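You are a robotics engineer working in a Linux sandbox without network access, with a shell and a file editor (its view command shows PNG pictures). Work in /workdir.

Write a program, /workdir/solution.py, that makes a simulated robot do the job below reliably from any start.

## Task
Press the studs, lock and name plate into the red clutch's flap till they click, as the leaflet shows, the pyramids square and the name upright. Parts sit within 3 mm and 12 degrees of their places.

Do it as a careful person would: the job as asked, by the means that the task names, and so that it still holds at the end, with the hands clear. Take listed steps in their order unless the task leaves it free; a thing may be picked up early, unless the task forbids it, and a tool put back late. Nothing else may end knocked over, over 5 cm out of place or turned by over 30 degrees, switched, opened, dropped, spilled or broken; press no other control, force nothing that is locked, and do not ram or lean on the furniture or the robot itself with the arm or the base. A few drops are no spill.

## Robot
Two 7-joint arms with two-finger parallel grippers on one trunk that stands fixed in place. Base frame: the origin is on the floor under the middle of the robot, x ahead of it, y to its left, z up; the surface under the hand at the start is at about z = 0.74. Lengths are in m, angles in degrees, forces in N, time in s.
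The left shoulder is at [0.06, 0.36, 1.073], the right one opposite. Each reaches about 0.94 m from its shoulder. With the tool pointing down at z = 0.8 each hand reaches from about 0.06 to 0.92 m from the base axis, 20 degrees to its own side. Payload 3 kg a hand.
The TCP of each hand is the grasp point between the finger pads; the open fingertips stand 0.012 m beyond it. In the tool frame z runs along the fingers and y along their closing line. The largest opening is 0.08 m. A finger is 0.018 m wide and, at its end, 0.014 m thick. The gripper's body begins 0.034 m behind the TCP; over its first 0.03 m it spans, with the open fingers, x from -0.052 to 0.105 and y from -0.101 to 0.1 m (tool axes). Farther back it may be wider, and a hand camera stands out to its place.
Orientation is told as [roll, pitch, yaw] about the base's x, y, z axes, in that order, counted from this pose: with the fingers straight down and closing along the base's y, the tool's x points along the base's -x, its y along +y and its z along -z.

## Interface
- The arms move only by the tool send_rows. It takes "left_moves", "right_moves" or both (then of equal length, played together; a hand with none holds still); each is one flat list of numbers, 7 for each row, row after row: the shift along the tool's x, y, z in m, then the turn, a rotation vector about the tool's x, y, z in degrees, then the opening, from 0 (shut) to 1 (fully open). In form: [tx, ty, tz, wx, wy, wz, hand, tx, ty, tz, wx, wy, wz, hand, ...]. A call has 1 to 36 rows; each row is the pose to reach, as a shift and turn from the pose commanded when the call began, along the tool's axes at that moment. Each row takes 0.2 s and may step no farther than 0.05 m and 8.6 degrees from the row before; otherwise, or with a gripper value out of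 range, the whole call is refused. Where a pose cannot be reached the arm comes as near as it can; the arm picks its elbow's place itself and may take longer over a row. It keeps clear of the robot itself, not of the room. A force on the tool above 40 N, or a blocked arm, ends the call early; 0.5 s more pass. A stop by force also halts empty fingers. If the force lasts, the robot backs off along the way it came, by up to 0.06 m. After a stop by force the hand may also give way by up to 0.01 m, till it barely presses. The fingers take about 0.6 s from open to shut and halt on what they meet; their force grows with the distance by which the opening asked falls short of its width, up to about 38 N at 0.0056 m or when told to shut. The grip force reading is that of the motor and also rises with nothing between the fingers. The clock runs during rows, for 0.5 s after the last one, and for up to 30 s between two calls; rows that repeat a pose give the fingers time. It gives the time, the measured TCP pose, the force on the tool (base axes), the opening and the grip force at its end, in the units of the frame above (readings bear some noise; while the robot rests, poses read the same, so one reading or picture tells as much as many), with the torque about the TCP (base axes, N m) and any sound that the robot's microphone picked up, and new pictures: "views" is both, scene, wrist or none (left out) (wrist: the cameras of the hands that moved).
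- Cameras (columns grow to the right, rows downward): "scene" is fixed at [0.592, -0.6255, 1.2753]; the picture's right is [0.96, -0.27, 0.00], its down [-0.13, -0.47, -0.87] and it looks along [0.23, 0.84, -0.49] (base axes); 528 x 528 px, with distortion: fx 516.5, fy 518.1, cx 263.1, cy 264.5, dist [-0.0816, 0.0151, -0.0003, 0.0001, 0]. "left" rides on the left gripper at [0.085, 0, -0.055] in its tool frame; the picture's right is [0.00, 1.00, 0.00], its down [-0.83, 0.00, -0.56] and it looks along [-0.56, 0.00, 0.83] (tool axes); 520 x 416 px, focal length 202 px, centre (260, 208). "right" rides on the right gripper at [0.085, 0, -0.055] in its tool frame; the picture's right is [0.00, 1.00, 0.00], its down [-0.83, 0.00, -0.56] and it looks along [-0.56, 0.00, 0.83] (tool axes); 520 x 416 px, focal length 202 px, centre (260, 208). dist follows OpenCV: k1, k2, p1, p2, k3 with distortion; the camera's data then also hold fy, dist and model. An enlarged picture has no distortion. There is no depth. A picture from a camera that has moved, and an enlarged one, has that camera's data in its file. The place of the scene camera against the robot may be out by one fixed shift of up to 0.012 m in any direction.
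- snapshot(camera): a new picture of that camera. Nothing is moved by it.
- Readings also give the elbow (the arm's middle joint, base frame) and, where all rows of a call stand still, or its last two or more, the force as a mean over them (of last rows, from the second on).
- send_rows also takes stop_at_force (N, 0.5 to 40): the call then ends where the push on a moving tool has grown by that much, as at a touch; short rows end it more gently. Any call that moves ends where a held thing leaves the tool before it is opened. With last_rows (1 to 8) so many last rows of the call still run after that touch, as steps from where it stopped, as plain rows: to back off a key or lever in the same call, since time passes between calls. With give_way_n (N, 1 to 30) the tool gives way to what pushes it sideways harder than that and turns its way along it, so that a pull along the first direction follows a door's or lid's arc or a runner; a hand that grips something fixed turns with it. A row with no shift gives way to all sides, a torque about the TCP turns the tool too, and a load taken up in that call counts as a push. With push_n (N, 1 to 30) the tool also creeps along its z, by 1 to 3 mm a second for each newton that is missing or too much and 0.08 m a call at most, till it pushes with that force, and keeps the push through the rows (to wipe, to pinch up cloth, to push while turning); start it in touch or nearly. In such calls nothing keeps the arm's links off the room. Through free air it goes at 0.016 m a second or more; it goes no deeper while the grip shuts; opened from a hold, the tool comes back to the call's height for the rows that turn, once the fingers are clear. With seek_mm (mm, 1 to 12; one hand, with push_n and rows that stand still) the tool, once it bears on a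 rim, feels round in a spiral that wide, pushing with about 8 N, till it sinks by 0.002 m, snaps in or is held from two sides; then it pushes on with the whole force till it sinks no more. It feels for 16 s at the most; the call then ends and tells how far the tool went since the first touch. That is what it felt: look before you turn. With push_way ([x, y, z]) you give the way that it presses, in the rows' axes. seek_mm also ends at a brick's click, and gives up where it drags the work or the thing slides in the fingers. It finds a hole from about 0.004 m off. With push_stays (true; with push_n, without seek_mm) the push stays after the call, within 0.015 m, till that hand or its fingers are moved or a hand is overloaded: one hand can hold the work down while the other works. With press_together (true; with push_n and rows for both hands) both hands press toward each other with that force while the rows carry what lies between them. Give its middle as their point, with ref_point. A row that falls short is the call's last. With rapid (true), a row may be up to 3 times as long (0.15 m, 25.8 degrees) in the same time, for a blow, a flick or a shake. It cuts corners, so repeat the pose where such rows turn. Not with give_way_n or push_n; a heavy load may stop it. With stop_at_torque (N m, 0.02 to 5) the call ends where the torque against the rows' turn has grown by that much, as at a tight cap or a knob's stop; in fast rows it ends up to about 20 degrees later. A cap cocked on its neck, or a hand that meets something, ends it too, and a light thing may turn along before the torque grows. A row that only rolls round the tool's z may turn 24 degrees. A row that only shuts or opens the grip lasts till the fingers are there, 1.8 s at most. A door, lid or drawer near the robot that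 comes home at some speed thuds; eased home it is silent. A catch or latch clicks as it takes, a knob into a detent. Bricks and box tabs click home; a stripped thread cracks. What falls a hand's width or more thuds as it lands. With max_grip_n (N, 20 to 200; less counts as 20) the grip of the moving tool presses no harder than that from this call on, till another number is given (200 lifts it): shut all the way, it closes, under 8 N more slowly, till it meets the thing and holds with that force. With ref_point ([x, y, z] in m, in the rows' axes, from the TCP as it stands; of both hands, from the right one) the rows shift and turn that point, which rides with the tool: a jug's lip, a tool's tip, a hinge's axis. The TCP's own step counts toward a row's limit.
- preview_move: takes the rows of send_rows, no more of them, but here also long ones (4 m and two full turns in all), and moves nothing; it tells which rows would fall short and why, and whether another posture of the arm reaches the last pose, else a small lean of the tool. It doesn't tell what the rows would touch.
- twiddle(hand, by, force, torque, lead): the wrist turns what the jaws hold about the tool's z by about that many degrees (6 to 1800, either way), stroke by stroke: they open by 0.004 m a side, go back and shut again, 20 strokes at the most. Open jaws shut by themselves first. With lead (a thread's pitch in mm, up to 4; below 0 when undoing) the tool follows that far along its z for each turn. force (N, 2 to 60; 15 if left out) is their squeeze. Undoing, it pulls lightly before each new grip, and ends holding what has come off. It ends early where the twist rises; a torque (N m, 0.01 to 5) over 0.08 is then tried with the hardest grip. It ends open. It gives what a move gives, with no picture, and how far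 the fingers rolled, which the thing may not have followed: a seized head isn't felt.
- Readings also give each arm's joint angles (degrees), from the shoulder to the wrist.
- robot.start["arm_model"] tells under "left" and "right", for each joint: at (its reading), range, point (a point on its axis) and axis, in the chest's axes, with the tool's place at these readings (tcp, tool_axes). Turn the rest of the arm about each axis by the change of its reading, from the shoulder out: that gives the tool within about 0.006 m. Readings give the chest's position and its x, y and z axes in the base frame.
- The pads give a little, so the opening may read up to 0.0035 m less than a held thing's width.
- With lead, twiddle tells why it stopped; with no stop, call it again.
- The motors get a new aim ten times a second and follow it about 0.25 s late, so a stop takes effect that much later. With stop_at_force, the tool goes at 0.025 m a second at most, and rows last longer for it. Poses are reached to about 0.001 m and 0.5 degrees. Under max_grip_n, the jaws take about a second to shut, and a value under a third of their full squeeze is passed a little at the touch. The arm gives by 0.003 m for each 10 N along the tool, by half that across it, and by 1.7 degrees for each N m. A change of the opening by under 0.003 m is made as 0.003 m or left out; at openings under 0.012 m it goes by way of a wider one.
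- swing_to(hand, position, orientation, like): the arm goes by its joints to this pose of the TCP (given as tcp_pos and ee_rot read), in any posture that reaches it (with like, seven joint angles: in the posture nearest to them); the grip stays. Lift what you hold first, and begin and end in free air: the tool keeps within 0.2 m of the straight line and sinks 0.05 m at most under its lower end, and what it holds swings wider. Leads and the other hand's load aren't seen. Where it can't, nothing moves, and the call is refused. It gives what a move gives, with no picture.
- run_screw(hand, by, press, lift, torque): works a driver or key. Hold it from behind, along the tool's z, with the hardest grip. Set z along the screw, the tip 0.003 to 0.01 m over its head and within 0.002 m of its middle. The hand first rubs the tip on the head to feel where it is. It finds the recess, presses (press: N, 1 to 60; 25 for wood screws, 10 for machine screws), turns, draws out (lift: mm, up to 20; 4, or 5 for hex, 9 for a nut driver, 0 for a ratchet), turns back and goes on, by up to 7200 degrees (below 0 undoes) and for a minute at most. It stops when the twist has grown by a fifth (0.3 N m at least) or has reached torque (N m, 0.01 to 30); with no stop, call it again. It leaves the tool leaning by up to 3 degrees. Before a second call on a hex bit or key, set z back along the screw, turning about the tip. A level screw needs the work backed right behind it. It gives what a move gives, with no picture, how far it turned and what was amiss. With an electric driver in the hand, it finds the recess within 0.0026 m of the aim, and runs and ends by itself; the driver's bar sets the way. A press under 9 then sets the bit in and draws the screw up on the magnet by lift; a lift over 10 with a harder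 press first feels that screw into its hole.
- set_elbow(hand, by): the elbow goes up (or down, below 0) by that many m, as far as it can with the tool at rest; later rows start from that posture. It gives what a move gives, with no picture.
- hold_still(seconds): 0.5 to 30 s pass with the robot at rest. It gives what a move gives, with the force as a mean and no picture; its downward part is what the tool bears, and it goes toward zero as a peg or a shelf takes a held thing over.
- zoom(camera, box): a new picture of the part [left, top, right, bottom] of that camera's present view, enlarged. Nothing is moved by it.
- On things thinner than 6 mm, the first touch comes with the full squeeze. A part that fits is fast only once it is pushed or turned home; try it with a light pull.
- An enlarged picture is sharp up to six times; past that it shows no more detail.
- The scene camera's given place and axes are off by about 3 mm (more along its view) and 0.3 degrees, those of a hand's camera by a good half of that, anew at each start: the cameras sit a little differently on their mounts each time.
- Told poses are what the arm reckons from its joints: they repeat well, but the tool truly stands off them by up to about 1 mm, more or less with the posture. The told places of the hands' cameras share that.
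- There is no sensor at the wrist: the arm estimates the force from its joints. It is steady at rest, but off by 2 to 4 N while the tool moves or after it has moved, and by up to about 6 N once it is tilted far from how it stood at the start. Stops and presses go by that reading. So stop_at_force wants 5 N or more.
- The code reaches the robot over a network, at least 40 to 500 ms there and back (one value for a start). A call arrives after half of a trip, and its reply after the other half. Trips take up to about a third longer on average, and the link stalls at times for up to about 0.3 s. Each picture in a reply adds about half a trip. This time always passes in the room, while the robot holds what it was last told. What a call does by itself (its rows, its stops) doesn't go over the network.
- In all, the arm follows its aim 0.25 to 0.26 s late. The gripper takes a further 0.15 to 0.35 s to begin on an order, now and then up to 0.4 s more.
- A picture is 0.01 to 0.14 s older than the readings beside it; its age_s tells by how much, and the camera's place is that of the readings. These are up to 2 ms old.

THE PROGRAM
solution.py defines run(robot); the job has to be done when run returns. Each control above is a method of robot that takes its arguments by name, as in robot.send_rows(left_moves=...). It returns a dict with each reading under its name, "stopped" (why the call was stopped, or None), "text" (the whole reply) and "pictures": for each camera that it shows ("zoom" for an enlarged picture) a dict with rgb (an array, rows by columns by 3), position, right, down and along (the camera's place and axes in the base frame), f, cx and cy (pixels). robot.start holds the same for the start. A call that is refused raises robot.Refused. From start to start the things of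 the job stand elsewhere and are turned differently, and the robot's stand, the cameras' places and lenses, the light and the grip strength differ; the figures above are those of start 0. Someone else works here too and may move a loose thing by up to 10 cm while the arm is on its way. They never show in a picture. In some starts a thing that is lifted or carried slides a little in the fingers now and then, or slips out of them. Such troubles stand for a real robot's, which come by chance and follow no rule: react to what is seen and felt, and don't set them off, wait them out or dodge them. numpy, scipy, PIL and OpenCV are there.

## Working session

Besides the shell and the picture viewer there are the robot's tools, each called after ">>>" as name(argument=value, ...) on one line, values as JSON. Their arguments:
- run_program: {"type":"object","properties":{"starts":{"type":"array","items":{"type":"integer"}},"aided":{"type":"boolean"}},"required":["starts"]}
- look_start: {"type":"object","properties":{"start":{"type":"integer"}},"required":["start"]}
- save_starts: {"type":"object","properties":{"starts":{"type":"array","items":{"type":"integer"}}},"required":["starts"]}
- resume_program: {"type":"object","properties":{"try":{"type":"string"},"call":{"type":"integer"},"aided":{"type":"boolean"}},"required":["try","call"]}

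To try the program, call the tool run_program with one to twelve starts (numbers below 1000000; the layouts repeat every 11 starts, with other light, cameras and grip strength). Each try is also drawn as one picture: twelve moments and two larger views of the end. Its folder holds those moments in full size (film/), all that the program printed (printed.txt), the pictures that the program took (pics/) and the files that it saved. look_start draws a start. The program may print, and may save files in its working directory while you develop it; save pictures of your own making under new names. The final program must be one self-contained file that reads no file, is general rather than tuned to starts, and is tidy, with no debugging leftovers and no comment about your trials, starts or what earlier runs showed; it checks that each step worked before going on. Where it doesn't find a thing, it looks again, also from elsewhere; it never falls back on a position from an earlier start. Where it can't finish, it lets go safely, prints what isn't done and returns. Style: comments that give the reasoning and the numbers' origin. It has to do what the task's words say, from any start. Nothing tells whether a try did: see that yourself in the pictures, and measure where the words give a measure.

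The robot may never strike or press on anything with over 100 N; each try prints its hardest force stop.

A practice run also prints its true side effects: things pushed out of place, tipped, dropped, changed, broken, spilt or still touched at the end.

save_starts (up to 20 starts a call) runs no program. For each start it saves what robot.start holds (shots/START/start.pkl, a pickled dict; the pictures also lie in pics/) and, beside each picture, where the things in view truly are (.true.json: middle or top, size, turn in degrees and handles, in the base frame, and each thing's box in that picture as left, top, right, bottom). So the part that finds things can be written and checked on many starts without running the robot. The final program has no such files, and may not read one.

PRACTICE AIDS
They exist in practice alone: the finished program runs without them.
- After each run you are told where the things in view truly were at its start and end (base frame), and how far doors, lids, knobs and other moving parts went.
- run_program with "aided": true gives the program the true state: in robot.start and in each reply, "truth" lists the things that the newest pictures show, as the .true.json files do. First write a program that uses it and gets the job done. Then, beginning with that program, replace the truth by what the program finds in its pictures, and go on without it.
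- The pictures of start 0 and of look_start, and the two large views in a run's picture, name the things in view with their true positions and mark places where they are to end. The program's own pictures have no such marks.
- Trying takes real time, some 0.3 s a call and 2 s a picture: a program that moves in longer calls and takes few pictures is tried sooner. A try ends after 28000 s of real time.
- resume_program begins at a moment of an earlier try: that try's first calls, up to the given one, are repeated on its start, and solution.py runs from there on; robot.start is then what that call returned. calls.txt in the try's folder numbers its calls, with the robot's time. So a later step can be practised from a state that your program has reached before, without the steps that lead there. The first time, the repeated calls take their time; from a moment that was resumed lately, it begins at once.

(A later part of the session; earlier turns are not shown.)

```bash
cd /workdir && cat p1_kit.py p2_vision.py
```

```text
"""Press the studs, the lock and the name plate into the flap of the red clutch.

The board lies at the edge of the arms' reach, so the hands work leaning forward, turned half
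round: that puts each hand camera on the far side, looking almost straight down on the work.
A part that gets lost is searched for, turned upright on the table if need be, and fitted.
Units are m, degrees and N, in the base frame unless told otherwise.
"""
import itertools
from dataclasses import dataclass
from functools import cache

import cv2
import numpy as np
from scipy.ndimage import map_coordinates
from scipy.optimize import least_squares, minimize
from scipy.spatial import ConvexHull
from scipy.spatial.transform import Rotation

# --------------------------------------------------------------------------------- geometry

MM = 0.001
UP = np.array([0.0, 0.0, 1.0])


class Trouble(Exception):
    """A step did not work out."""


def turn(axis, degrees):
    return Rotation.from_euler(axis, degrees, degrees=True).as_matrix()


def spin(vector):
    return Rotation.from_rotvec(vector, degrees=True).as_matrix()


def spin_of(R):
    return Rotation.from_matrix(R).as_rotvec(degrees=True)


def wrap(degrees, period=360.0):
    return (degrees + period / 2) % period - period / 2


def toward(heading):
    return np.array([np.cos(np.radians(heading)), np.sin(np.radians(heading)), 0])


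def bearing(vector):
    return np.degrees(np.arctan2(vector[1], vector[0]))


def angle(a, b):
    """Between two unit vectors."""
    return np.degrees(np.arccos(np.clip(a @ b, -1, 1)))


def apart(a, b):
    """Distance in plan."""
    return np.hypot(a[0] - b[0], a[1] - b[1])


def grid(*axes):
    return np.array(list(itertools.product(*axes)), float)


def slab(half_x, half_y, radius, z, count=16):
    """Points round a level rectangle with rounded corners (a circle, if they meet). From mm."""
    a = (np.arange(count) + 0.5) * 2 * np.pi / count
    x = np.sign(np.cos(a)) * (half_x - radius) + radius * np.cos(a)
    y = np.sign(np.sin(a)) * (half_y - radius) + radius * np.sin(a)
    return np.column_stack([x, y, np.full(count, z)]) * MM


def ring(radius, z, count=16):
    return slab(radius, radius, radius, z, count)


@dataclass(eq=False)
class Pose:
    p: np.ndarray
    R: np.ndarray

    def __call__(self, points):
        return np.asarray(points, float) @ self.R.T + self.p

    def __mul__(self, other):
        return Pose(self(other.p), self.R @ other.R)

    def inverse(self):
        return Pose(-self.R.T @ self.p, self.R.T)

    def moved(self, shift):
        return Pose(self.p + shift, self.R)

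    @property
    def yaw(self):
        return bearing(self.R[:, 1]) - 90


def level(point, yaw=0.0):
    return Pose(np.array(point, float), turn("z", yaw))


class Solid:
    """The convex hull of some rings of points. Its edges are cut into pieces of 1.5 mm, each
    with its middle, its length as a vector, and the normals of the two faces that meet there."""

    def __init__(self, *rings):
        hull = ConvexHull(np.vstack(rings))
        self.points, self.faces, self.planes = hull.points, hull.simplices, hull.equations
        self.normals, pieces = hull.equations[:, :3], []
        for face, neighbours in enumerate(hull.neighbors):
            for corner, other in enumerate(neighbours):
                if face < other and angle(self.normals[face], self.normals[other]) > 1:
                    a, b = self.points[np.delete(self.faces[face], corner)]
                    count = int(np.ceil(np.linalg.norm(b - a) / (1.5 * MM)))
                    step = (b - a) / count
                    pieces += [(a + step * (k + 0.5), step, *self.normals[[face, other]]) for k in range(count)]
        self.middles, self.lengths, self.one_side, self.other_side = np.array(pieces).transpose(1, 0, 2)

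    def shown(self, eye):
        """The pieces that make an outline or a crease of over 30 degrees, seen from this way."""
        one, other = self.one_side @ eye > 0, self.other_side @ eye > 0
        return np.flatnonzero((one != other) | one & ((self.one_side * self.other_side).sum(1) < 0.87))

    def hides(self, points, eye):
        """Whether the line from each point toward the eye runs through the solid."""
        rate = self.normals @ eye + 1e-9
        meets = -(points @ self.normals.T + self.planes[:, 3]) / rate
        return meets[:, rate > 0].min(1) > np.maximum(meets[:, rate < 0].max(1), 0.2 * MM)


@dataclass(eq=False)
class Block:
    """Something in the way: a rounded rectangle at the height of its top, and all below it."""
    top: Pose
    half: tuple
    corner: float = 0.0

    def beside(self, points):
        outside = np.abs(self.top.inverse()(points)[..., :2]) - self.half + self.corner
        return np.maximum(np.linalg.norm(np.maximum(outside, 0), axis=-1) - self.corner, 0)

    def above(self, points):
        return np.maximum(points[..., 2] - self.top.p[2], 0)


def clearance(points, blocks):
    """The least distance from the blocks. Heights are known by touch and so about three times
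    better than places in plan: a gap above a block counts that much more."""
    return min(np.hypot(block.beside(points), 3 * block.above(points)).min() for block in blocks)


def buried(points, blocks):
    return np.any([block.beside(points) + block.above(points) == 0 for block in blocks], axis=0)


# ---------------------------------------------------------------------------------- the kit
# Sizes are measured from close pictures. A part's frame has its origin in the middle of its
# underside, z up, y along its length and x toward the top of the lettering. The flap's frame
# lies on the flap, in the middle of the holes, with x toward the hinge.

PIN = 6 * MM              # length of the pins
SHOULDER = 5 * MM         # every part has upright sides this high, which is where it is gripped
CORE = SHOULDER / 2 * UP  # the point between those sides
HOLE = 4.2 * MM           # width of the flap's holes
CLUTCH = (0.120, 0.200)   # the clutch in plan
FLAP_OVER_RAIL = 26.5 * MM
FLAP_OVER_TABLE = 51 * MM
TABLE = 0.74              # from the robot's description; only the first look relies on it

# What stands about, in the flap's frame: middle of the top, then half sizes, in mm.
BOARD = [(-9, 0, 0, 60, 100),                                                   # the clutch
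         *[(x, y, -26.5, 15, 15) for x in (-63, 47) for y in (-94, 94)],        # its corner blocks
         (-23, 235, -26.5, 5, 85), (-23, -235, -26.5, 5, 85),                   # the near rails
         (57, 225, -26.5, 5, 62), (57, -232, -26.5, 5, 74),                     # the far rails
         (32, 0, -39, 120, 380), (0, 0, -51, 1000, 1000)]                       # mat and table


class Kind:
    def __init__(self, name, colour, half, corner, repeat, press, places, body, pins=(0,)):
        self.name, self.colour = name, colour
        self.half, self.corner = np.array(half) * MM, corner * MM       # its plan
        self.repeat = repeat        # the smallest turn after which it looks the same; 0 if round
        self.press = press          # the force that snaps it home, with a margin
        self.places = np.array(places) * MM                             # where the leaflet has it
        self.pins = [Solid(np.vstack([ring(1.5, 0), ring(1.5, -4), ring(0.8, -6)]) + [0, y * MM, 0]) for y in pins]
        self.holes = [np.array([0, y * MM, 0]) for y in pins]
        self.solids = self.pins + body
        self.points = np.vstack([solid.points for solid in self.solids])
        self.height = self.points[:, 2].max()


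def square(half, z):
    return grid((-half, half), (-half, half), [z]) * MM


# The leaflet's steps 2 to 6, in its order. Studs snap at about 15 N, two pins at about 25 N.
CONE = Kind("cone stud", "black", (7, 7), 7, 0, 22, grid([0], (63.5, 0, -63.5), [0]),
            [Solid(ring(7, 0), ring(7, 5), ring(1.6, 13))])
NAME = Kind("name plate", "gold", (8, 26), 2, 360, 30, [(31, 0, 0)],
            [Solid(slab(8, 26, 2, 0), slab(8, 26, 2, 5))], pins=(-14, 14))
LOCK = Kind("turn lock", "gold", (12, 21), 5, 180, 30, [(-31, 0, 0)],
            [Solid(slab(12, 21, 5, 0), slab(12, 21, 5, 5)), Solid(slab(2.5, 10.5, 1, 8), slab(2.5, 10.5, 1, 17))],
            pins=(-14, 14))
DOME = Kind("dome stud", "silver", (7.5, 7.5), 7.5, 0, 22, grid((31, -31), (47, -47), [0]),
            [Solid(ring(7.5, 0), *[ring(7.5 * np.cos(a), 5 + 6 * np.sin(a)) for a in np.linspace(0, 1.5, 7)])])
PYRAMID = Kind("pyramid stud", "gold", (7, 7), 0, 90, 22, grid((31, -31), (80, -80), [0]),
               [Solid(square(7, 0), square(7, 5), square(1.2, 11))])
STEPS = [CONE, NAME, LOCK, DOME, PYRAMID]
HOLES = np.array([place + hole for kind in STEPS for place in kind.places for hole in kind.holes])


@dataclass(eq=False)
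class Part:
    kind: Kind
    pose: Pose
    stray: bool = False     # it lies about, and not in a known hole
    presses: int = 0
    home: bool = False

    @property
    def block(self):
        return Block(self.pose.moved((self.kind.height + MM) * UP), self.kind.half, self.kind.corner)


@dataclass(eq=False)
class Place:
    kind: Kind
    on_flap: Pose
    part: Part = None


# ----------------------------------------------------------------------------------- seeing

# Edges of the fingers' camera side (tool frame, mm; y from the pad's face), measured in close
# pictures: finger, then the two ends as (y, z). The brighter side is on the right of each as
# the picture shows it.
FINGER_EDGES = [(-1, (9.8, 9.1), (9.8, -4.8)), (1, (9.5, -4.8), (9.6, 9.4)),
                (-1, (14.8, -4.9), (14.8, 8.8)), (1, (14.5, 7.9), (14.6, -4.8)),
                (-1, (14.4, 9.8), (10.3, 9.9)), (1, (10.0, 10.1), (13.9, 10.2)),
                (-1, (8.0, -5.3), (1.0, -5.3)), (1, (0.8, -5.2), (7.8, -5.2))]
FINGER_SIDE = 8.8


def finger_blocks(opening):
    """Corners of boxes round the fingers' ends and shanks, in the tool's frame."""
    boxes = [((-9, 9), (0, 14.8), (-5.5, 11)), ((-10.5, 10.5), (8, 28), (-40, -5))]
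    return [grid(*box) * [MM, side * MM, MM] + [0, side * opening / 2, 0] for side in (-1, 1) for box in boxes]


def climb(score, spans, counts):
    """The arguments within about +-spans that score best: a grid, then a simplex search."""
    spans = np.array(spans, float)
    best = max(grid(*[np.linspace(-1, 1, n) if n > 1 else [0] for n in counts]), key=lambda x: score(x * spans))
    simplex = best + np.vstack([np.zeros(len(spans)), np.diag(1.0 / np.array(counts))])
    found = minimize(lambda x: -score(x * spans), best, method="Nelder-Mead",
                     bounds=[(-1.6, 2.1)] * len(spans),
                     options={"initial_simplex": simplex, "xatol": 0.01, "fatol": np.inf})
    return found.x * spans, -found.fun


def disc(width):
    return cv2.getStructuringElement(cv2.MORPH_ELLIPSE, (int(width) | 1,) * 2)


def blobs(mask):
    """The outlines of a mask's connected pieces."""
    return cv2.findContours(mask.astype(np.uint8), cv2.RETR_EXTERNAL, cv2.CHAIN_APPROX_NONE)[0]


class Picture:
    """A hand camera's picture, with the tool's pose and the camera's pose on the tool."""

    def __init__(self, shot, tool, mount, opening):
        self.rgb = cv2.GaussianBlur(shot["rgb"].astype(np.float32), (0, 0), 0.8)
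        self.f, self.centre = shot["f"], np.array([shot["cx"], shot["cy"]])
        self.tool, self.camera, self.opening = tool, tool * mount, opening
        self.clear = np.ones(self.rgb.shape[:2], np.float32)    # 0 where the hand hides the scene
        body = grid((-0.03, 0.02), (-0.1, 0.1), (-0.036, -0.04))
        for block in finger_blocks(opening) + [body]:
            corners = self.project(tool(block)).round().astype(np.int32)
            cv2.fillConvexPoly(self.clear, cv2.convexHull(corners), 0)
        self.clear = cv2.erode(self.clear, disc(2 * MM * self.scale(tool.p)))

    def project(self, points):
        q = (points - self.camera.p) @ self.camera.R
        return self.centre + self.f * q[..., :2] / q[..., 2:]

    def scale(self, point):
        """Pixels a metre at a point."""
        return self.f / ((point - self.camera.p) @ self.camera.R[:, 2])

    def on_level(self, pixels, z):
        q = (np.asarray(pixels, float) - self.centre) / self.f
        rays = np.concatenate([q, np.ones_like(q[..., :1])], -1) @ self.camera.R.T
        return self.camera.p + rays * (z - self.camera.p[2]) / rays[..., 2:]

    @staticmethod
    def sample(image, pixels):
        return map_coordinates(image, [pixels[..., 1] - 0.5, pixels[..., 0] - 0.5], order=1)

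    def shows(self, points):
        return self.sample(self.clear, self.project(np.atleast_2d(points))) > 0.99

    def mask(self, colour):
        """Ratios of the channels, which hold in any light. The leather has over three times more
        red than green. Gold has a third as much blue as green, even where it mirrors the mat or
        the leather, and the wooden rails have two thirds. Black is dark and, unlike a shadow on
        the mat, has no colour but a trace of the leather's."""
        r, g, b = self.rgb.transpose(2, 0, 1) + 4
        most, least = self.rgb.max(2) + 4, self.rgb.min(2) + 4
        usual = np.median(most)
        found = {"red": r > 2.2 * g,
                 "gold": (g > 2.1 * b) & (r > g) & (r < 1.9 * g) & (g > 0.3 * usual),
                 "golden": g > 1.9 * b,
                 "black": (most < 0.45 * usual) & (least > 0.67 * most) | (r > g) & (r < 0.22 * usual),
                 "silver": (least > 0.75 * most) & (least > 0.8 * usual)}[colour]
        return (found & (self.clear > 0)).astype(np.uint8)


def camera_shift(picture):
    """How far the camera sits from its told place on the tool, from its view of the fingers.
    The jaws' opening is the yardstick for the distance."""
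    grey = np.sqrt(picture.rgb.mean(2))
    edges = np.array([np.linspace([FINGER_SIDE, side * a[0], a[1]], [FINGER_SIDE, side * b[0], b[1]], 12)
                      * MM + [0, side * picture.opening / 2, 0] for side, a, b in FINGER_EDGES])
    ends = picture.project(picture.tool(edges[:, [0, -1]]))
    along = ends[:, 1] - ends[:, 0]
    right = (along[:, ::-1] * [-1, 1] / np.linalg.norm(along, axis=1)[:, None])[:, None]
    across = np.array([0.3, 0.3, 0.9])[:, None, None, None] * MM * picture.scale(picture.tool.p) * right

    def score(shift):
        pixels = picture.project(picture.tool(edges - shift))
        return (picture.sample(grey, pixels + across) - picture.sample(grey, pixels - across)).mean()

    return climb(score, [6 * MM] * 3, [13] * 3)


def find_clutch(picture, z):
    """The largest red patch as (area, pose), x across the clutch; None if there is none."""
    best = None
    for blob in blobs(cv2.morphologyEx(picture.mask("red"), cv2.MORPH_OPEN, disc(5))):
        plan = picture.on_level(blob[:, 0] + 0.5, z)[:, :2].astype(np.float32)
        area = cv2.contourArea(plan)
        # A third of the clutch is more than any red drawing on the leaflet.
        if area > CLUTCH[0] * CLUTCH[1] / 3 and (best is None or area > best[0]):
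            middle, (a, b), slant = cv2.minAreaRect(plan)
            best = area, level([*middle, z], wrap(slant + 90 * (a > b), 180))
    return best


def find_holes(picture, z):
    """Pixels of the dark round spots of a hole's size that have leather all round them."""
    red = picture.rgb[..., 0]
    width = HOLE * picture.scale(np.array([*picture.tool.p[:2], z]))
    leather = cv2.morphologyEx(red, cv2.MORPH_CLOSE, np.ones((int(2.2 * width) | 1,) * 2))
    around, found = picture.mask("red").astype(np.float32), []
    for blob in blobs(red < 0.55 * leather):
        moments = cv2.moments(blob)
        if moments["m00"] < 4:
            continue
        pixel = np.array([moments["m10"], moments["m01"]]) / moments["m00"] + 0.5
        point = picture.on_level(pixel, z)
        reach = np.linalg.norm(picture.on_level(blob[:, 0] + 0.5, z) - point, axis=1)
        if (0.3 * HOLE < reach.mean() < 0.65 * HOLE and reach.std() < 0.15 * reach.mean()
                and picture.sample(around, picture.project(point + ring(3.5, 0))).mean() > 0.8):
            found.append(pixel)
    return np.array(found).reshape(-1, 2)


def fit_flap(picture, guess, leeway):
    """The flap's pose from the holes in view, and the indices of those holes.

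    The holes are 28 mm or more apart, so each seen hole is tried as each hole near it and the
    shift that explains the most wins. What few holes leave open stays as guessed."""
    pixels = find_holes(picture, guess.p[2])
    if not len(pixels):
        return guess, []
    offsets = picture.on_level(pixels, guess.p[2])[:, None] - guess(HOLES)[None]
    shifts = [s for s in offsets.reshape(-1, 3) if np.linalg.norm(s) < leeway]
    if not shifts:
        return guess, []

    def misses(shift):
        return np.linalg.norm(offsets - shift, axis=2)

    shift = min(shifts, key=lambda s: np.minimum(misses(s).min(1), 9 * MM).sum() + 0.1 * np.linalg.norm(s))
    index, good = misses(shift).argmin(1), misses(shift).min(1) < 9 * MM

    def posed(x):
        return level(guess.p + x[:3] * MM, guess.yaw + x[3])

    def errors(x):
        seen = picture.project(posed(x)(HOLES[index[good]])) - pixels[good]
        return np.r_[seen.ravel() / picture.scale(guess.p) / MM, 0.05 * x[2], 0.1 * x[3]]

    x = least_squares(errors, np.r_[shift / MM, 0], loss="soft_l1", f_scale=0.5).x
    return posed(x), list(index[good])


GRAIN = 0.3 * MM    # a Sight's pixel
SLACK = 24          # grains by which a Sight lets a part lie off its middle
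PRESENT = 0.27      # a part that is there fits by 0.4 to 3; an empty spot by less than 0.1

# A polished face shows the part's own colour only if it mirrors the room, and not the table.
# For each colour: its mask; the least upward part of a mirrored ray that brings the colour out;
# how surely the colour is due outside the part, on the other faces and on those; and the weight
# of colour against edges.
LOOKS = {"black": ("black", -1.0, (0, 0.6, 0.6), 0.1),
         "gold": ("golden", -0.3, (0, 0.6, 1.0), 0.1),
         "silver": ("silver", 0.3, (0, 0.03, 0.3), 0.05)}


class Sight:
    """A picture's small square round a part, which tells how well a pose of the part fits it."""

    def __init__(self, picture, kind, point, blocks=()):
        self.picture, self.kind = picture, kind
        self.size = int(2.6 * max(kind.half[1], 12 * MM) / GRAIN) + 2 * SLACK
        self.step = picture.scale(point) * GRAIN
        self.corner = picture.project(point) - self.step * self.size / 2
        pixels = self.corner + self.step * np.moveaxis(np.mgrid[:self.size, :self.size][::-1], 0, -1)
        seen = picture.sample(picture.clear, pixels)
        if blocks:
            rays = np.array([picture.on_level(pixels, point[2] + rise * MM) for rise in range(4, 46, 3)])
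            seen *= ~buried(rays, blocks).any(0)
        colour, self.mirrored, due, weight = LOOKS[kind.colour]
        self.due = np.float32(due)
        coloured = picture.sample(picture.mask(colour).astype(np.float32), pixels)
        if kind is NAME:    # close the lettering
            coloured = cv2.morphologyEx(coloured, cv2.MORPH_CLOSE, disc(2.5 * MM / GRAIN))
        # How much of an edge runs through each grain, for eight directions of its normal. Faint
        # edges count nearly as much as strong ones; specks and flat colour count against.
        tone = np.dstack([picture.sample(np.log(picture.rgb[..., k] + 8), pixels) for k in range(3)])
        down, right = np.gradient(cv2.GaussianBlur(tone, (0, 0), 1), axis=(0, 1))
        steps = np.array([np.linalg.norm(right * np.cos(a) + down * np.sin(a), axis=2)
                          for a in np.arange(8, dtype=np.float32) * np.pi / 8])
        steps /= steps + 0.06
        self.edges = (steps - 0.7 * np.roll(steps, 4, axis=0) - 0.2) * seen
        self.gains = [weight * coloured * seen, weight * (coloured - 1) * seen, 0.1 * (0.22 - steps.max(0)) * seen]
        self.rgb = np.exp(tone) - 8  # DEV

    def project(self, points):
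        return (self.picture.project(points) - self.corner) / self.step

    def fill(self, image, points, value):
        cv2.fillConvexPoly(image, cv2.convexHull((16 * self.project(points)).astype(np.int32)), value, shift=4)

    def areas(self, pose):
        """Images of where the colour may show, where it is due, and where the plain underside
        allows no edges: that is what tells a part on its head from an upright one."""
        faces, plain = np.zeros((2, self.size, self.size), np.uint8)
        ray = pose.p - self.picture.camera.p
        ray /= np.linalg.norm(ray)
        for solid in self.kind.solids:
            normals = solid.normals @ pose.R.T
            bright = (normals @ ray < 0) & (ray[2] - 2 * (normals @ ray) * normals[:, 2] > self.mirrored)
            self.fill(faces, pose(solid.points), 1)
            if bright.any():
                self.fill(faces, pose(solid.points[solid.faces[bright].ravel()]), 2)
        if ray @ pose.R[:, 2] > 0:
            self.fill(plain, pose(slab(*self.kind.half / MM - 1.5, max(self.kind.corner / MM - 1.5, 0), 0)), 1)
            for pin, hole in zip(self.kind.pins, self.kind.holes):
                self.fill(plain, pose(hole + (pin.points - hole) * [1.6, 1.6, 1.1]), 0)
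        return np.float32(faces > 0), self.due[faces], np.float32(plain)

    def lines(self, pose):
        """Direction, row, column and length of each piece of edge that the camera sees."""
        eye = pose.inverse()(self.picture.camera.p)
        eye /= np.linalg.norm(eye)
        ends = []
        for solid in self.kind.solids:
            pieces = solid.shown(eye)
            for other in self.kind.solids:
                if other is not solid:
                    pieces = pieces[~other.hides(solid.middles[pieces], eye)]
            ends.append([solid.middles[pieces], solid.middles[pieces] + solid.lengths[pieces]])
        middles, ahead = self.project(pose(np.hstack(ends)))
        along = (ahead - middles).T
        return (np.round(bearing(along) / 22.5) + 4) % 8, middles[:, 1], middles[:, 0], np.hypot(*along)

    def score(self, pose):
        *where, length = self.lines(pose)
        return (map_coordinates(self.edges, where, order=1) @ length
                + sum(np.vdot(gain, area) for gain, area in zip(self.gains, self.areas(pose))))

    def scores(self, pose, shifts):
        """The scores of a pose at many small shifts at once."""
        table = sum(cv2.matchTemplate(np.float32(gain), area[SLACK:-SLACK, SLACK:-SLACK], cv2.TM_CCORR)
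                    for gain, area in zip(self.gains, self.areas(pose)))
        *where, length = self.lines(pose)
        windows = np.lib.stride_tricks.sliding_window_view(self.edges, table.shape, (1, 2))
        way, row, column = np.round(where).astype(int)
        last = windows.shape[1] - 1
        table += np.tensordot(np.float32(length), windows[way, (row - SLACK).clip(0, last), (column - SLACK).clip(0, last)], 1)
        at = (self.project(pose.p + shifts) - self.project(pose.p)).round().astype(int).clip(-SLACK, SLACK)
        return table[at[:, 1] + SLACK, at[:, 0] + SLACK]


def fit_pose(sights, guesses, leeway, turns):
    """The pose that fits the sights best, and the fit for each grain of the part's outline.

    Each guess is tried at all shifts within the leeway along x, y and z. The best few that
    differ are then refined, turning by about so many degrees round the part's own axes."""
    shifts = grid(*[np.linspace(-most, most, 2 * round(most / (0.6 * MM)) + 1) for most in leeway])
    spans = np.r_[np.minimum(leeway, 0.7 * MM), turns]
    tried, seeds = [], []
    for guess in guesses:
        scores = sum(sight.scores(guess, shifts) for sight in sights)
        tried.append((scores.max(), guess.moved(shifts[scores.argmax()])))
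    for _, pose in sorted(tried, key=lambda pair: -pair[0]):
        if len(seeds) < 7 and all(angle(pose.R[:, 2], seed.R[:, 2]) > 22 for seed in seeds):
            seeds.append(pose)

    def refined(seed):
        def posed(free):
            x = np.zeros(6)
            x[spans > 0] = free
            return Pose(seed(CORE) + x[:3], seed.R @ spin(x[3:])) * Pose(-CORE, np.eye(3))

        free, score = climb(lambda free: sum(sight.score(posed(free)) for sight in sights),
                            spans[spans > 0], [1] * np.count_nonzero(spans))
        return posed(free), score / len(sights) / (8 * np.mean(sights[0].kind.half) / GRAIN)

    return max(map(refined, seeds), key=lambda pair: pair[1])


def fit_near(picture, kind, guess, leeway=4 * MM, yaw=10):
    """A part's pose at the guess's height and tilt, and its fit."""
    yaws = range(-yaw, yaw + 1, 5) if kind.repeat else [0]
    return fit_pose([Sight(picture, kind, guess(CORE))], [guess * level([0, 0, 0], a) for a in yaws],
                    (leeway, leeway, 0), (0, 0, 3 if kind.repeat else 0))


def fit_lying(pictures, kind, point, blocks):
    """A part's pose however it lies, from several sides, and its fit."""
    sights = [Sight(picture, kind, point, blocks) for picture in pictures]
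    guesses = [Pose(point, turn("yz", [tilt, yaw])) * Pose(-CORE, np.eye(3))
               for tilt in range(0, 181, 15) for yaw in range(0, 360, 12)]
    pose, fit = fit_pose(sights, guesses, [5 * MM] * 3, (8, 8, 8 if kind.repeat else 0))
    if angle(pose.R[:, 2], UP) < 8:     # no part rests at a slight tilt
        pose = level(pose.p, pose.yaw)
    if kind is NAME and not reads_upright(pictures[0], pose):
        pose = pose * level([0, 0, 0], 180)
    return pose, fit


def reads_upright(picture, pose):
    """Whether the name plate's lettering matches its pose better than the other way round."""
    x, y = np.meshgrid(np.linspace(4.2, -4.2, 24), np.linspace(23.8, -23.8, 144), indexing="ij")
    field = pose(np.stack([x * MM, y * MM, np.full(x.shape, SHOULDER)], -1))
    seen = -picture.sample(picture.rgb[..., 0], picture.project(field))
    text = cv2.putText(np.zeros((80, 480), np.uint8), "MORVESKO", (10, 65), cv2.FONT_HERSHEY_SIMPLEX, 2, 255, 7)
    left, top, width, height = cv2.boundingRect(text)
    text = cv2.resize(text[top:top + height, left:left + width], x.shape[::-1]).astype(np.float32)
    text = cv2.GaussianBlur(text, (0, 0), 2.5)
    return ((seen - seen.mean()) * (text - text[::-1, ::-1])).sum() > 0


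def find_parts(picture, z):
    """The upright parts whose undersides are at this height, told apart by colour and size."""
    found = []
    pixel = MM * picture.scale(picture.on_level(np.array(picture.clear.shape[::-1]) / 2, z))
    for colour in LOOKS:
        mask = cv2.morphologyEx(picture.mask(colour), cv2.MORPH_CLOSE, disc(2.5 * pixel))
        mask = cv2.drawContours(mask, blobs(mask), -1, 1, cv2.FILLED)
        for blob in blobs(cv2.morphologyEx(mask, cv2.MORPH_OPEN, disc(6 * pixel))):
            plan = picture.on_level(blob[:, 0] + 0.5, z + SHOULDER)[:, :2].astype(np.float32)
            middle, (a, b), slant = cv2.minAreaRect(plan)
            for kind in STEPS:
                sizes = np.sort([a, b]) - 2 * kind.half
                if kind.colour != colour or sizes.min() < -6 * MM or sizes.max() > 6 * MM:
                    continue
                yaw = wrap(slant + 90 * (a > b), min(kind.repeat, 180)) if kind.repeat else 0
                pose, fit = fit_near(picture, kind, level([*middle, z], yaw), 5 * MM, 40 if kind is PYRAMID else 10)
                if kind is NAME and not reads_upright(picture, pose):
                    pose = level(pose.p, pose.yaw + 180)
                if fit > PRESENT and picture.shows(pose(kind.points)).all():
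                    found.append(Part(kind, pose))
    return found


def unexplained(picture, kind, parts):
    """The mask of a kind's colour, without the known parts and a rim of 2 mm round them."""
    known = np.zeros(picture.clear.shape, np.uint8)
    for part in parts:
        if apart(part.pose.p, picture.camera.p) < 0.35:
            points = part.kind.points + 2 * MM * np.sign(part.kind.points - CORE)
            corners = picture.project(part.pose(points)).astype(np.int32)
            cv2.fillConvexPoly(known, cv2.convexHull(corners), 1)
    return picture.mask(kind.colour) * (1 - known)


def find_strays(picture, kind, parts, blocks):
    """Points where something of a kind's colour and size lies, other than the known parts."""
    heights = np.arange(TABLE + 0.08, TABLE - 0.02, -MM)[:, None]
    pixel = MM * picture.scale(picture.on_level(np.array(picture.clear.shape[::-1]) / 2, TABLE))
    mask, found = cv2.morphologyEx(unexplained(picture, kind, parts), cv2.MORPH_CLOSE, disc(2.5 * pixel)), []
    for blob in blobs(cv2.morphologyEx(mask, cv2.MORPH_OPEN, disc(5 * pixel))):
        ray = picture.on_level(blob[:, 0].mean(0) + 0.5, heights)
        point = ray[buried(ray - 7 * MM * UP, blocks).argmax()]     # however it lies, CORE is about this high
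        size = max(cv2.minAreaRect(blob)[1]) / picture.scale(point)
        if 0.4 * kind.half[1] < size < 2 * np.linalg.norm(kind.half) + 12 * MM:
            found.append(point)
    return found


def triangulate(pictures, kind, point, parts):
    """Where on the first picture's line of sight to a point the others see the kind's colour."""
    heights = np.arange(TABLE - 5 * MM, TABLE + 0.08, MM)[:, None]
    ray = pictures[0].on_level(pictures[0].project(point), heights)
    balls = ray[:, None] + grid(*[(-4 * MM, 0, 4 * MM)] * 3)
    votes = sum(picture.sample(np.float32(unexplained(picture, kind, parts)), picture.project(balls)).mean(1)
                for picture in pictures[1:])
    return ray[votes >= 0.9 * votes.max()].mean(0) if votes.any() else point
```

```bash
cd /workdir && cat p3_arm.py p4_plan.py
```

```text
# ------------------------------------------------------------------------------------ hands

FULL = 0.08                             # the largest opening
TOE = np.array([-9 * MM, 0, 12 * MM])   # the pads' lowest corner when the hand leans
DOWN_VIEW = 34                          # at this lean the camera looks straight down
TOUCH = 5                               # the least force that the moving arm can tell


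def lean(heading, tilt):
    """Tool axes with the fingers leaning toward the heading and the camera on that side."""
    return turn("z", heading) @ turn("y", -tilt) @ np.diag([1.0, -1.0, -1.0])


def steps_between(start, end, pace):
    """Poses of the rows from start to end: pace m and 8 degrees apart at the most."""
    change = start.inverse() * end
    swing = spin_of(change.R)
    count = int(np.ceil(max(1, np.linalg.norm(change.p) / pace, np.linalg.norm(swing) / 8)))
    return [start * Pose(change.p * k / count, spin(swing * k / count)) for k in range(1, count + 1)]


class Hand:
    """One arm. Rows count from the commanded pose, which no reading tells: `aim` tracks it."""

    def __init__(self, robot, name):
        self.robot, self.name, self.side = robot, name, 1 if name == "left" else -1
        self.shoulder = np.add(robot.start["chest position"], robot.start["arm_model"][name]["point"][0])
        self.offset = np.zeros(3)       # what the told TCP lacks, as found by touch
        self.load = None                # the carried part's pose in the tool's frame
        self.clicked = False            # whether a click was heard since this was last cleared
        self.read(robot.start)
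        self.aim, self.gap = self.tool, FULL
        self.lens = robot.start["pictures"][name]
        axes = np.column_stack([self.lens[axis] for axis in ("right", "down", "along")])
        self.mount = self.tool.inverse() * Pose(self.lens["position"], Rotation.from_matrix(axes).as_matrix())

    def read(self, reply):
        angles = Rotation.from_euler("xyz", reply[self.name + "_ee_rot"], degrees=True)
        self.tool = Pose(self.offset + reply[self.name + "_tcp_pos"], angles.as_matrix() @ np.diag([-1.0, 1.0, -1.0]))
        self.opening, self.stopped = reply[self.name + "_opening"], reply["stopped"]
        self.clicked |= any(line.startswith("heard") and ("snap" in line or "click" in line)
                            for line in reply["text"].splitlines())

    def send(self, poses, **options):
        """Play rows through these poses; False if something stopped them."""
        for first in range(0, len(poses), 36):
            chunk, rows = poses[first:first + 36], []
            for pose in chunk:
                change = self.aim.inverse() * pose
                rows += [*change.p, *spin_of(change.R), self.gap / FULL]
            self.read(self.robot.send_rows(**{self.name + "_moves": [float(v) for v in rows]}, **options))
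            self.aim = self.tool if self.stopped else chunk[-1]
            if self.load and (self.opening < MM or "left the tool" in str(self.stopped)):
                self.load = None
                raise Trouble(f"the part slipped out of the {self.name} hand")
            if self.stopped:
                return False
        return True

    def at(self, pose):
        """Friction leaves the tool up to a millimetre and half a degree off; twice that is a miss."""
        change = self.tool.inverse() * pose
        return np.linalg.norm(change.p) < 2 * MM and np.linalg.norm(spin_of(change.R)) < 1.5

    def glide(self, *poses, pace=0.04):
        """Through free air by way of the poses, and make sure of arriving."""
        for _ in range(3):
            rows = []
            for pose in poses:      # the arm lags by a row, so a repeated row keeps each corner
                rows += steps_between(rows[-1] if rows else self.aim, pose, pace) + [pose]
            if not self.send(rows):
                raise Trouble(f"the {self.name} hand was stopped: {self.stopped}")
            if self.at(self.aim):   # meet the reading halfway, so that `aim` cannot drift
                self.aim = Pose((self.aim.p + self.tool.p) / 2, spin(spin_of(self.tool.R @ self.aim.R.T) / 2) @ self.aim.R)
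                return
            self.aim, poses = self.tool, poses[-1:]
        raise Trouble(f"the {self.name} hand does not get to {poses[0].p.round(3)}")

    def travel(self, pose, height):
        """Up to this height if need be, across, and down to the pose. A large turn goes by way
        of an upright pose in easy reach, on the side on which the last joint has room."""
        start, end = (Pose(np.r_[each.p[:2], max(each.p[2], height)], each.R) for each in (self.aim, pose))
        way = [start] * int(self.aim.p[2] < height - MM)
        turns = [self.outward(start), self.outward(end)]
        if np.ptp(turns) > 100 or angle(start.R[:, 2], end.R[:, 2]) > 40:
            middle = (start.p + end.p) / 2
            heading = bearing(middle - self.shoulder)
            middle -= max(0, apart(middle, self.shoulder) - 0.65) * toward(heading)
            way += [Pose(middle + 0.03 * UP, lean(heading + self.side * np.mean(turns), 0))]
        self.glide(*way, *[end] * int(pose.p[2] < height - MM), pose)

    def feel(self, pose, force, pace=2 * MM):
        """Slowly toward the pose; True if it met this force on the way."""
        return not self.send(steps_between(self.aim, pose, pace), stop_at_force=force)

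    def grip(self, gap):
        self.gap = gap
        if not self.send([self.aim]):   # a stop also halts the fingers
            self.send([self.aim])

    def look(self, point=None, width=None):
        """A picture: the whole view, or enlarged to show this width round a point."""
        if width is None:
            shot = self.robot.snapshot(camera=self.name)["pictures"][self.name]
        else:
            x, y, depth = (self.tool * self.mount).inverse()(point)
            size = np.array(self.lens["rgb"].shape[1::-1])
            half = size / 2 * min(1, self.lens["f"] * width / depth / size[0])
            middle = np.clip(self.lens["f"] * np.array([x, y]) / depth + [self.lens["cx"], self.lens["cy"]],
                             half, size - half)
            box = [float(v) for v in np.r_[middle - half, middle + half]]
            shot = self.robot.zoom(camera=self.name, box=box)["pictures"]["zoom"]
        return Picture(shot, self.tool, self.mount, self.opening)

    def calibrate(self):
        """The camera is up to 2 mm from where it is told to be: as much as a hole is wide."""
        shift, _ = camera_shift(self.look(self.tool.p, 0.13))
        self.mount = self.mount.moved(shift)

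    def correct(self, shift):
        self.offset, self.tool, self.aim = self.offset + shift, self.tool.moved(shift), self.aim.moved(shift)

    def outward(self, pose):
        """How far the camera's side is turned from the arm's direction to the hand's own side."""
        heading = bearing(pose.R[:, 1]) + 90
        return wrap(self.side * (heading - bearing(pose.p - self.shoulder)) - 130) + 130

    def reaches(self, pose, most_outward=255):
        """From the arm's model. The wrist lies 0.207 m back along the tool and 0.088 m off its
        axis, and within 0.719 m of the shoulder, less a reserve for pressing. The last joint ends
        35 degrees inward. Near the robot, too much forward lean would make the wrist flip over."""
        along, out = pose.R[:, 2], pose.p - self.shoulder
        across = out - (out @ along) * along
        wrist = out - 0.207 * along - 0.088 * across / np.linalg.norm(across)
        return (np.linalg.norm(wrist) < 0.711 and -35 <= self.outward(pose) <= most_outward
                and 90 - angle(along, toward(bearing(out))) < 6 + 75 * apart(pose.p, self.shoulder) + 65 * out[2])


# --------------------------------------------------------------------------------- planning

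# More lean reaches farther, but leaves less of the pads on a part's 5 mm shoulder.
TILTS = (20, 23, 26, 29, 32)
# Over flat ground the hand leans back till its camera touches, and forward till its body does.
LEANS = (-32, -22, -11, 0, 10, 20, 30, 41, 52)
# Opening beyond a part's width: where there is room, and to take or leave it between others.
WIDE, SNUG, NARROW = 8 * MM, 4.5 * MM, 3.5 * MM
ROOM = 1.2 * MM     # the least clearance of a plan


@cache
def shoulder_grip(kind, heading, tilt):
    """The tool's pose in a part's frame. The pads' lowest corner stays 1.5 mm over the underside,
    and just behind the middle, so that they meet the shoulder and stay clear of the flap."""
    R = lean(heading, tilt)
    return Pose(1.5 * MM * UP - (len(kind.pins) + 1) * MM * toward(heading) - R @ TOE, R)


@cache
def hand_points(gap):
    """Points on a finger's tip and shank, on the underside of the gripper's body, on its rear
    and on the camera, and their mirror images, in the tool's frame."""
    finger = np.vstack([grid(np.linspace(-9, 9, 7), np.linspace(0, 14.8, 5), (12, 6, 0)),
                        grid((-10.5, 0, 10.5), (8, 18, 28), (-12, -22, -32))]) + [0, gap / 2 / MM, 0]
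    half = np.vstack([finger, grid((-30, -15, 0, 15, 30), np.linspace(0, 101, 13), [-34]),
                      grid([-52], (0, 10, 20, 30), [-46]), grid((55, 75, 95), (0, 12, 24), [-49])])
    return np.vstack([half, half * [1, -1, 1]]) * MM


@dataclass(eq=False)
class Leg:
    """One hand's carry of a part to a place, or to the table if it has none."""
    hand: Hand
    grip: Pose      # the tool in the part's frame
    width: float    # of the part between the pads
    play: float     # the opening beyond that on the way in
    heading: float  # of the tool at the end, from the place's yaw
    tilt: float     # of the tool at the end
    place: Place
    cost: float


class Planner:
    """Finds which hand takes which part where, and how it has to be held."""

    def __init__(self, job, kind):
        self.job, self.kind = job, kind
        self.stances, self.leg = cache(self.stances), cache(self.leg)

    def seat(self, site):
        """The pose of a site, which is a part or a place, and whether that is on the flap."""
        pose = site.pose if isinstance(site, Part) else self.job.flap * site.on_flap
        return pose, pose.p[2] > self.job.flap.p[2] - 5 * MM

    def stances(self, site, hand, tilt):
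        """{heading: cost} of the shoulder grips that work at a site."""
        kind, (seat, on_flap) = self.kind, self.seat(site)
        blocks, found = self.job.blocks(seat.p), {}
        points = hand_points(2 * kind.half[1] + (NARROW if on_flap else WIDE))
        most = 255 if isinstance(site, Part) and site.stray else 65
        for heading in range(-180, 180, {0: 5, 90: 90}.get(kind.repeat, 180)):
            tool = seat * shoulder_grip(kind, heading, tilt)
            if (angle(tool.R[:, 2], -UP) < LEANS[-1] and hand.reaches(tool, most)
                    and (room := clearance(tool(points), blocks)) > ROOM):
                found[heading] = max(0, 4 - room / MM) + (1.6 * hand.outward(tool) / most) ** 2
        return found

    def leg(self, start, place):
        """The best single carry, or None. It ends with the pins pointing straight down."""
        kind, options = self.kind, []
        for hand, tilt in itertools.product(self.job.hands, TILTS):
            takes, gives = self.stances(start, hand, tilt), self.stances(place, hand, tilt)
            options += [(6 + ((tilt - 20) / 3) ** 2 + takes[take] + gives[give], hand, tilt, take, give)
                        for take in takes for give in gives if not kind.repeat or (take - give) % kind.repeat == 0]
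        if not options:
            return None
        cost, hand, tilt, take, give = min(options, key=lambda option: option[0])
        play = SNUG if self.seat(start)[1] else WIDE
        return Leg(hand, shoulder_grip(kind, take, tilt), 2 * kind.half[1], play, give, tilt, place, cost)

    def routes(self, part, place):
        """Straight there, or by way of free holes where the other hand takes the part over."""
        yield [self.leg(part, place)]
        for stop in self.job.places:
            if not stop.part and stop is not place and (stop.kind is part.kind or len(stop.kind.pins) == len(part.kind.pins) > 1):
                yield [self.leg(part, stop), self.leg(stop, place)]

    def next_route(self):
        """(part, legs) for the hardest open place, while the easy ones can still serve as stops.
        A stray part comes first, and goes to the table if it can't be taken by its shoulder."""
        def cost(choice):
            return sum(leg.cost for leg in choice[1])

        loose = [part for part in self.job.parts if part.kind is self.kind and not part.home]
        loose = [part for part in loose if part.stray] or loose
        best = []
        for place in self.job.open_places(self.kind):
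            choices = [(part, legs) for part in loose if place.part in (None, part)
                       for legs in self.routes(part, place) if all(legs)]
            best += sorted(choices, key=cost)[:1]
        return max(best, key=cost) if best else (loose[0], [self.turn_over(loose[0])])

    def turn_over(self, part):
        """A carry to the table that leaves a part as upright as can be: the hand grips it at one
        lean and lets go at another. Within 50 degrees is enough, as it then rests on pin and rim."""
        kind, blocks, chance = self.kind, self.job.blocks(part.pose.p), self.job.chance
        # The name plate can be fitted only if it leans away from its reader, if at all.
        top = part.pose.R @ turn("y", -10 * (kind is NAME)) @ UP
        options = []
        for heading, tilt in itertools.product(range(0, 360, 5), LEANS):
            R = lean(heading, tilt)
            closing = np.abs(part.pose.R.T @ R[:, 1])
            skew = np.degrees(np.arccos(min(1, closing[:2].max() if kind.repeat else np.hypot(*closing[:2]))))
            if skew < (8 if len(kind.pins) > 1 else 90):
                left, end = min((angle(turn("y", tilt - end) @ turn("z", -heading) @ top, UP), end)
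                                for end in np.linspace(LEANS[0], LEANS[-1], 22))
                options.append((left / 12 + skew / 6 + abs(end - tilt) / 80 + chance.random() / 2, R, tilt, end))

        best = None
        for cost, R, tilt, end in sorted(options, key=lambda option: option[0]):
            for extra, tool, width, play in self.pinches(part, R, tilt):
                for hand in self.job.hands:
                    if (not best or cost + extra < best.cost) and hand.reaches(tool):
                        room = clearance(tool(hand_points(round(width + play, 4))), blocks)
                        total = cost + extra + max(0, 4 - room / MM) + 3 * apart(hand.shoulder, tool.p)
                        if room > ROOM and (not best or total < best.cost):
                            best = Leg(hand, part.pose.inverse() * tool, width, play, 0, end, None, total)
            if best and best.cost < cost + 2:
                break
        if not best:
            raise Trouble(f"the fingers can't get at the {kind.name}")
        return best

    @staticmethod
    def pinches(part, R, tilt):
        """(cost, tool pose, width, play) of the ways to close on a part with these tool axes. The
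        pads reach below its CORE, which lies in the middle of them as they pass its height."""
        across = (part.pose(part.kind.points) - part.pose(CORE)) @ R[:, 1]
        middle, ahead = part.pose(CORE) + (across.max() + across.min()) / 2 * R[:, 1], np.cross(UP, R[:, 1])
        corner = TOE * [1 if tilt >= 0 else -1, 1, 1]
        for depth, shift, play in itertools.product((4.5, 3, 1.5, 0.3), (0, -4, 4), (WIDE, SNUG)):
            behind = np.clip(depth / np.tan(np.radians(2 * tilt + 0.1)), -9, 9) + shift
            if shift == 0 or abs(tilt) < 15:
                tool = Pose(middle - MM * (depth * UP + behind * ahead) - R @ corner, R)
                yield (4.5 - depth) ** 2 / 3 + abs(shift) / 4 + (play == SNUG), tool, np.ptp(across), play
```

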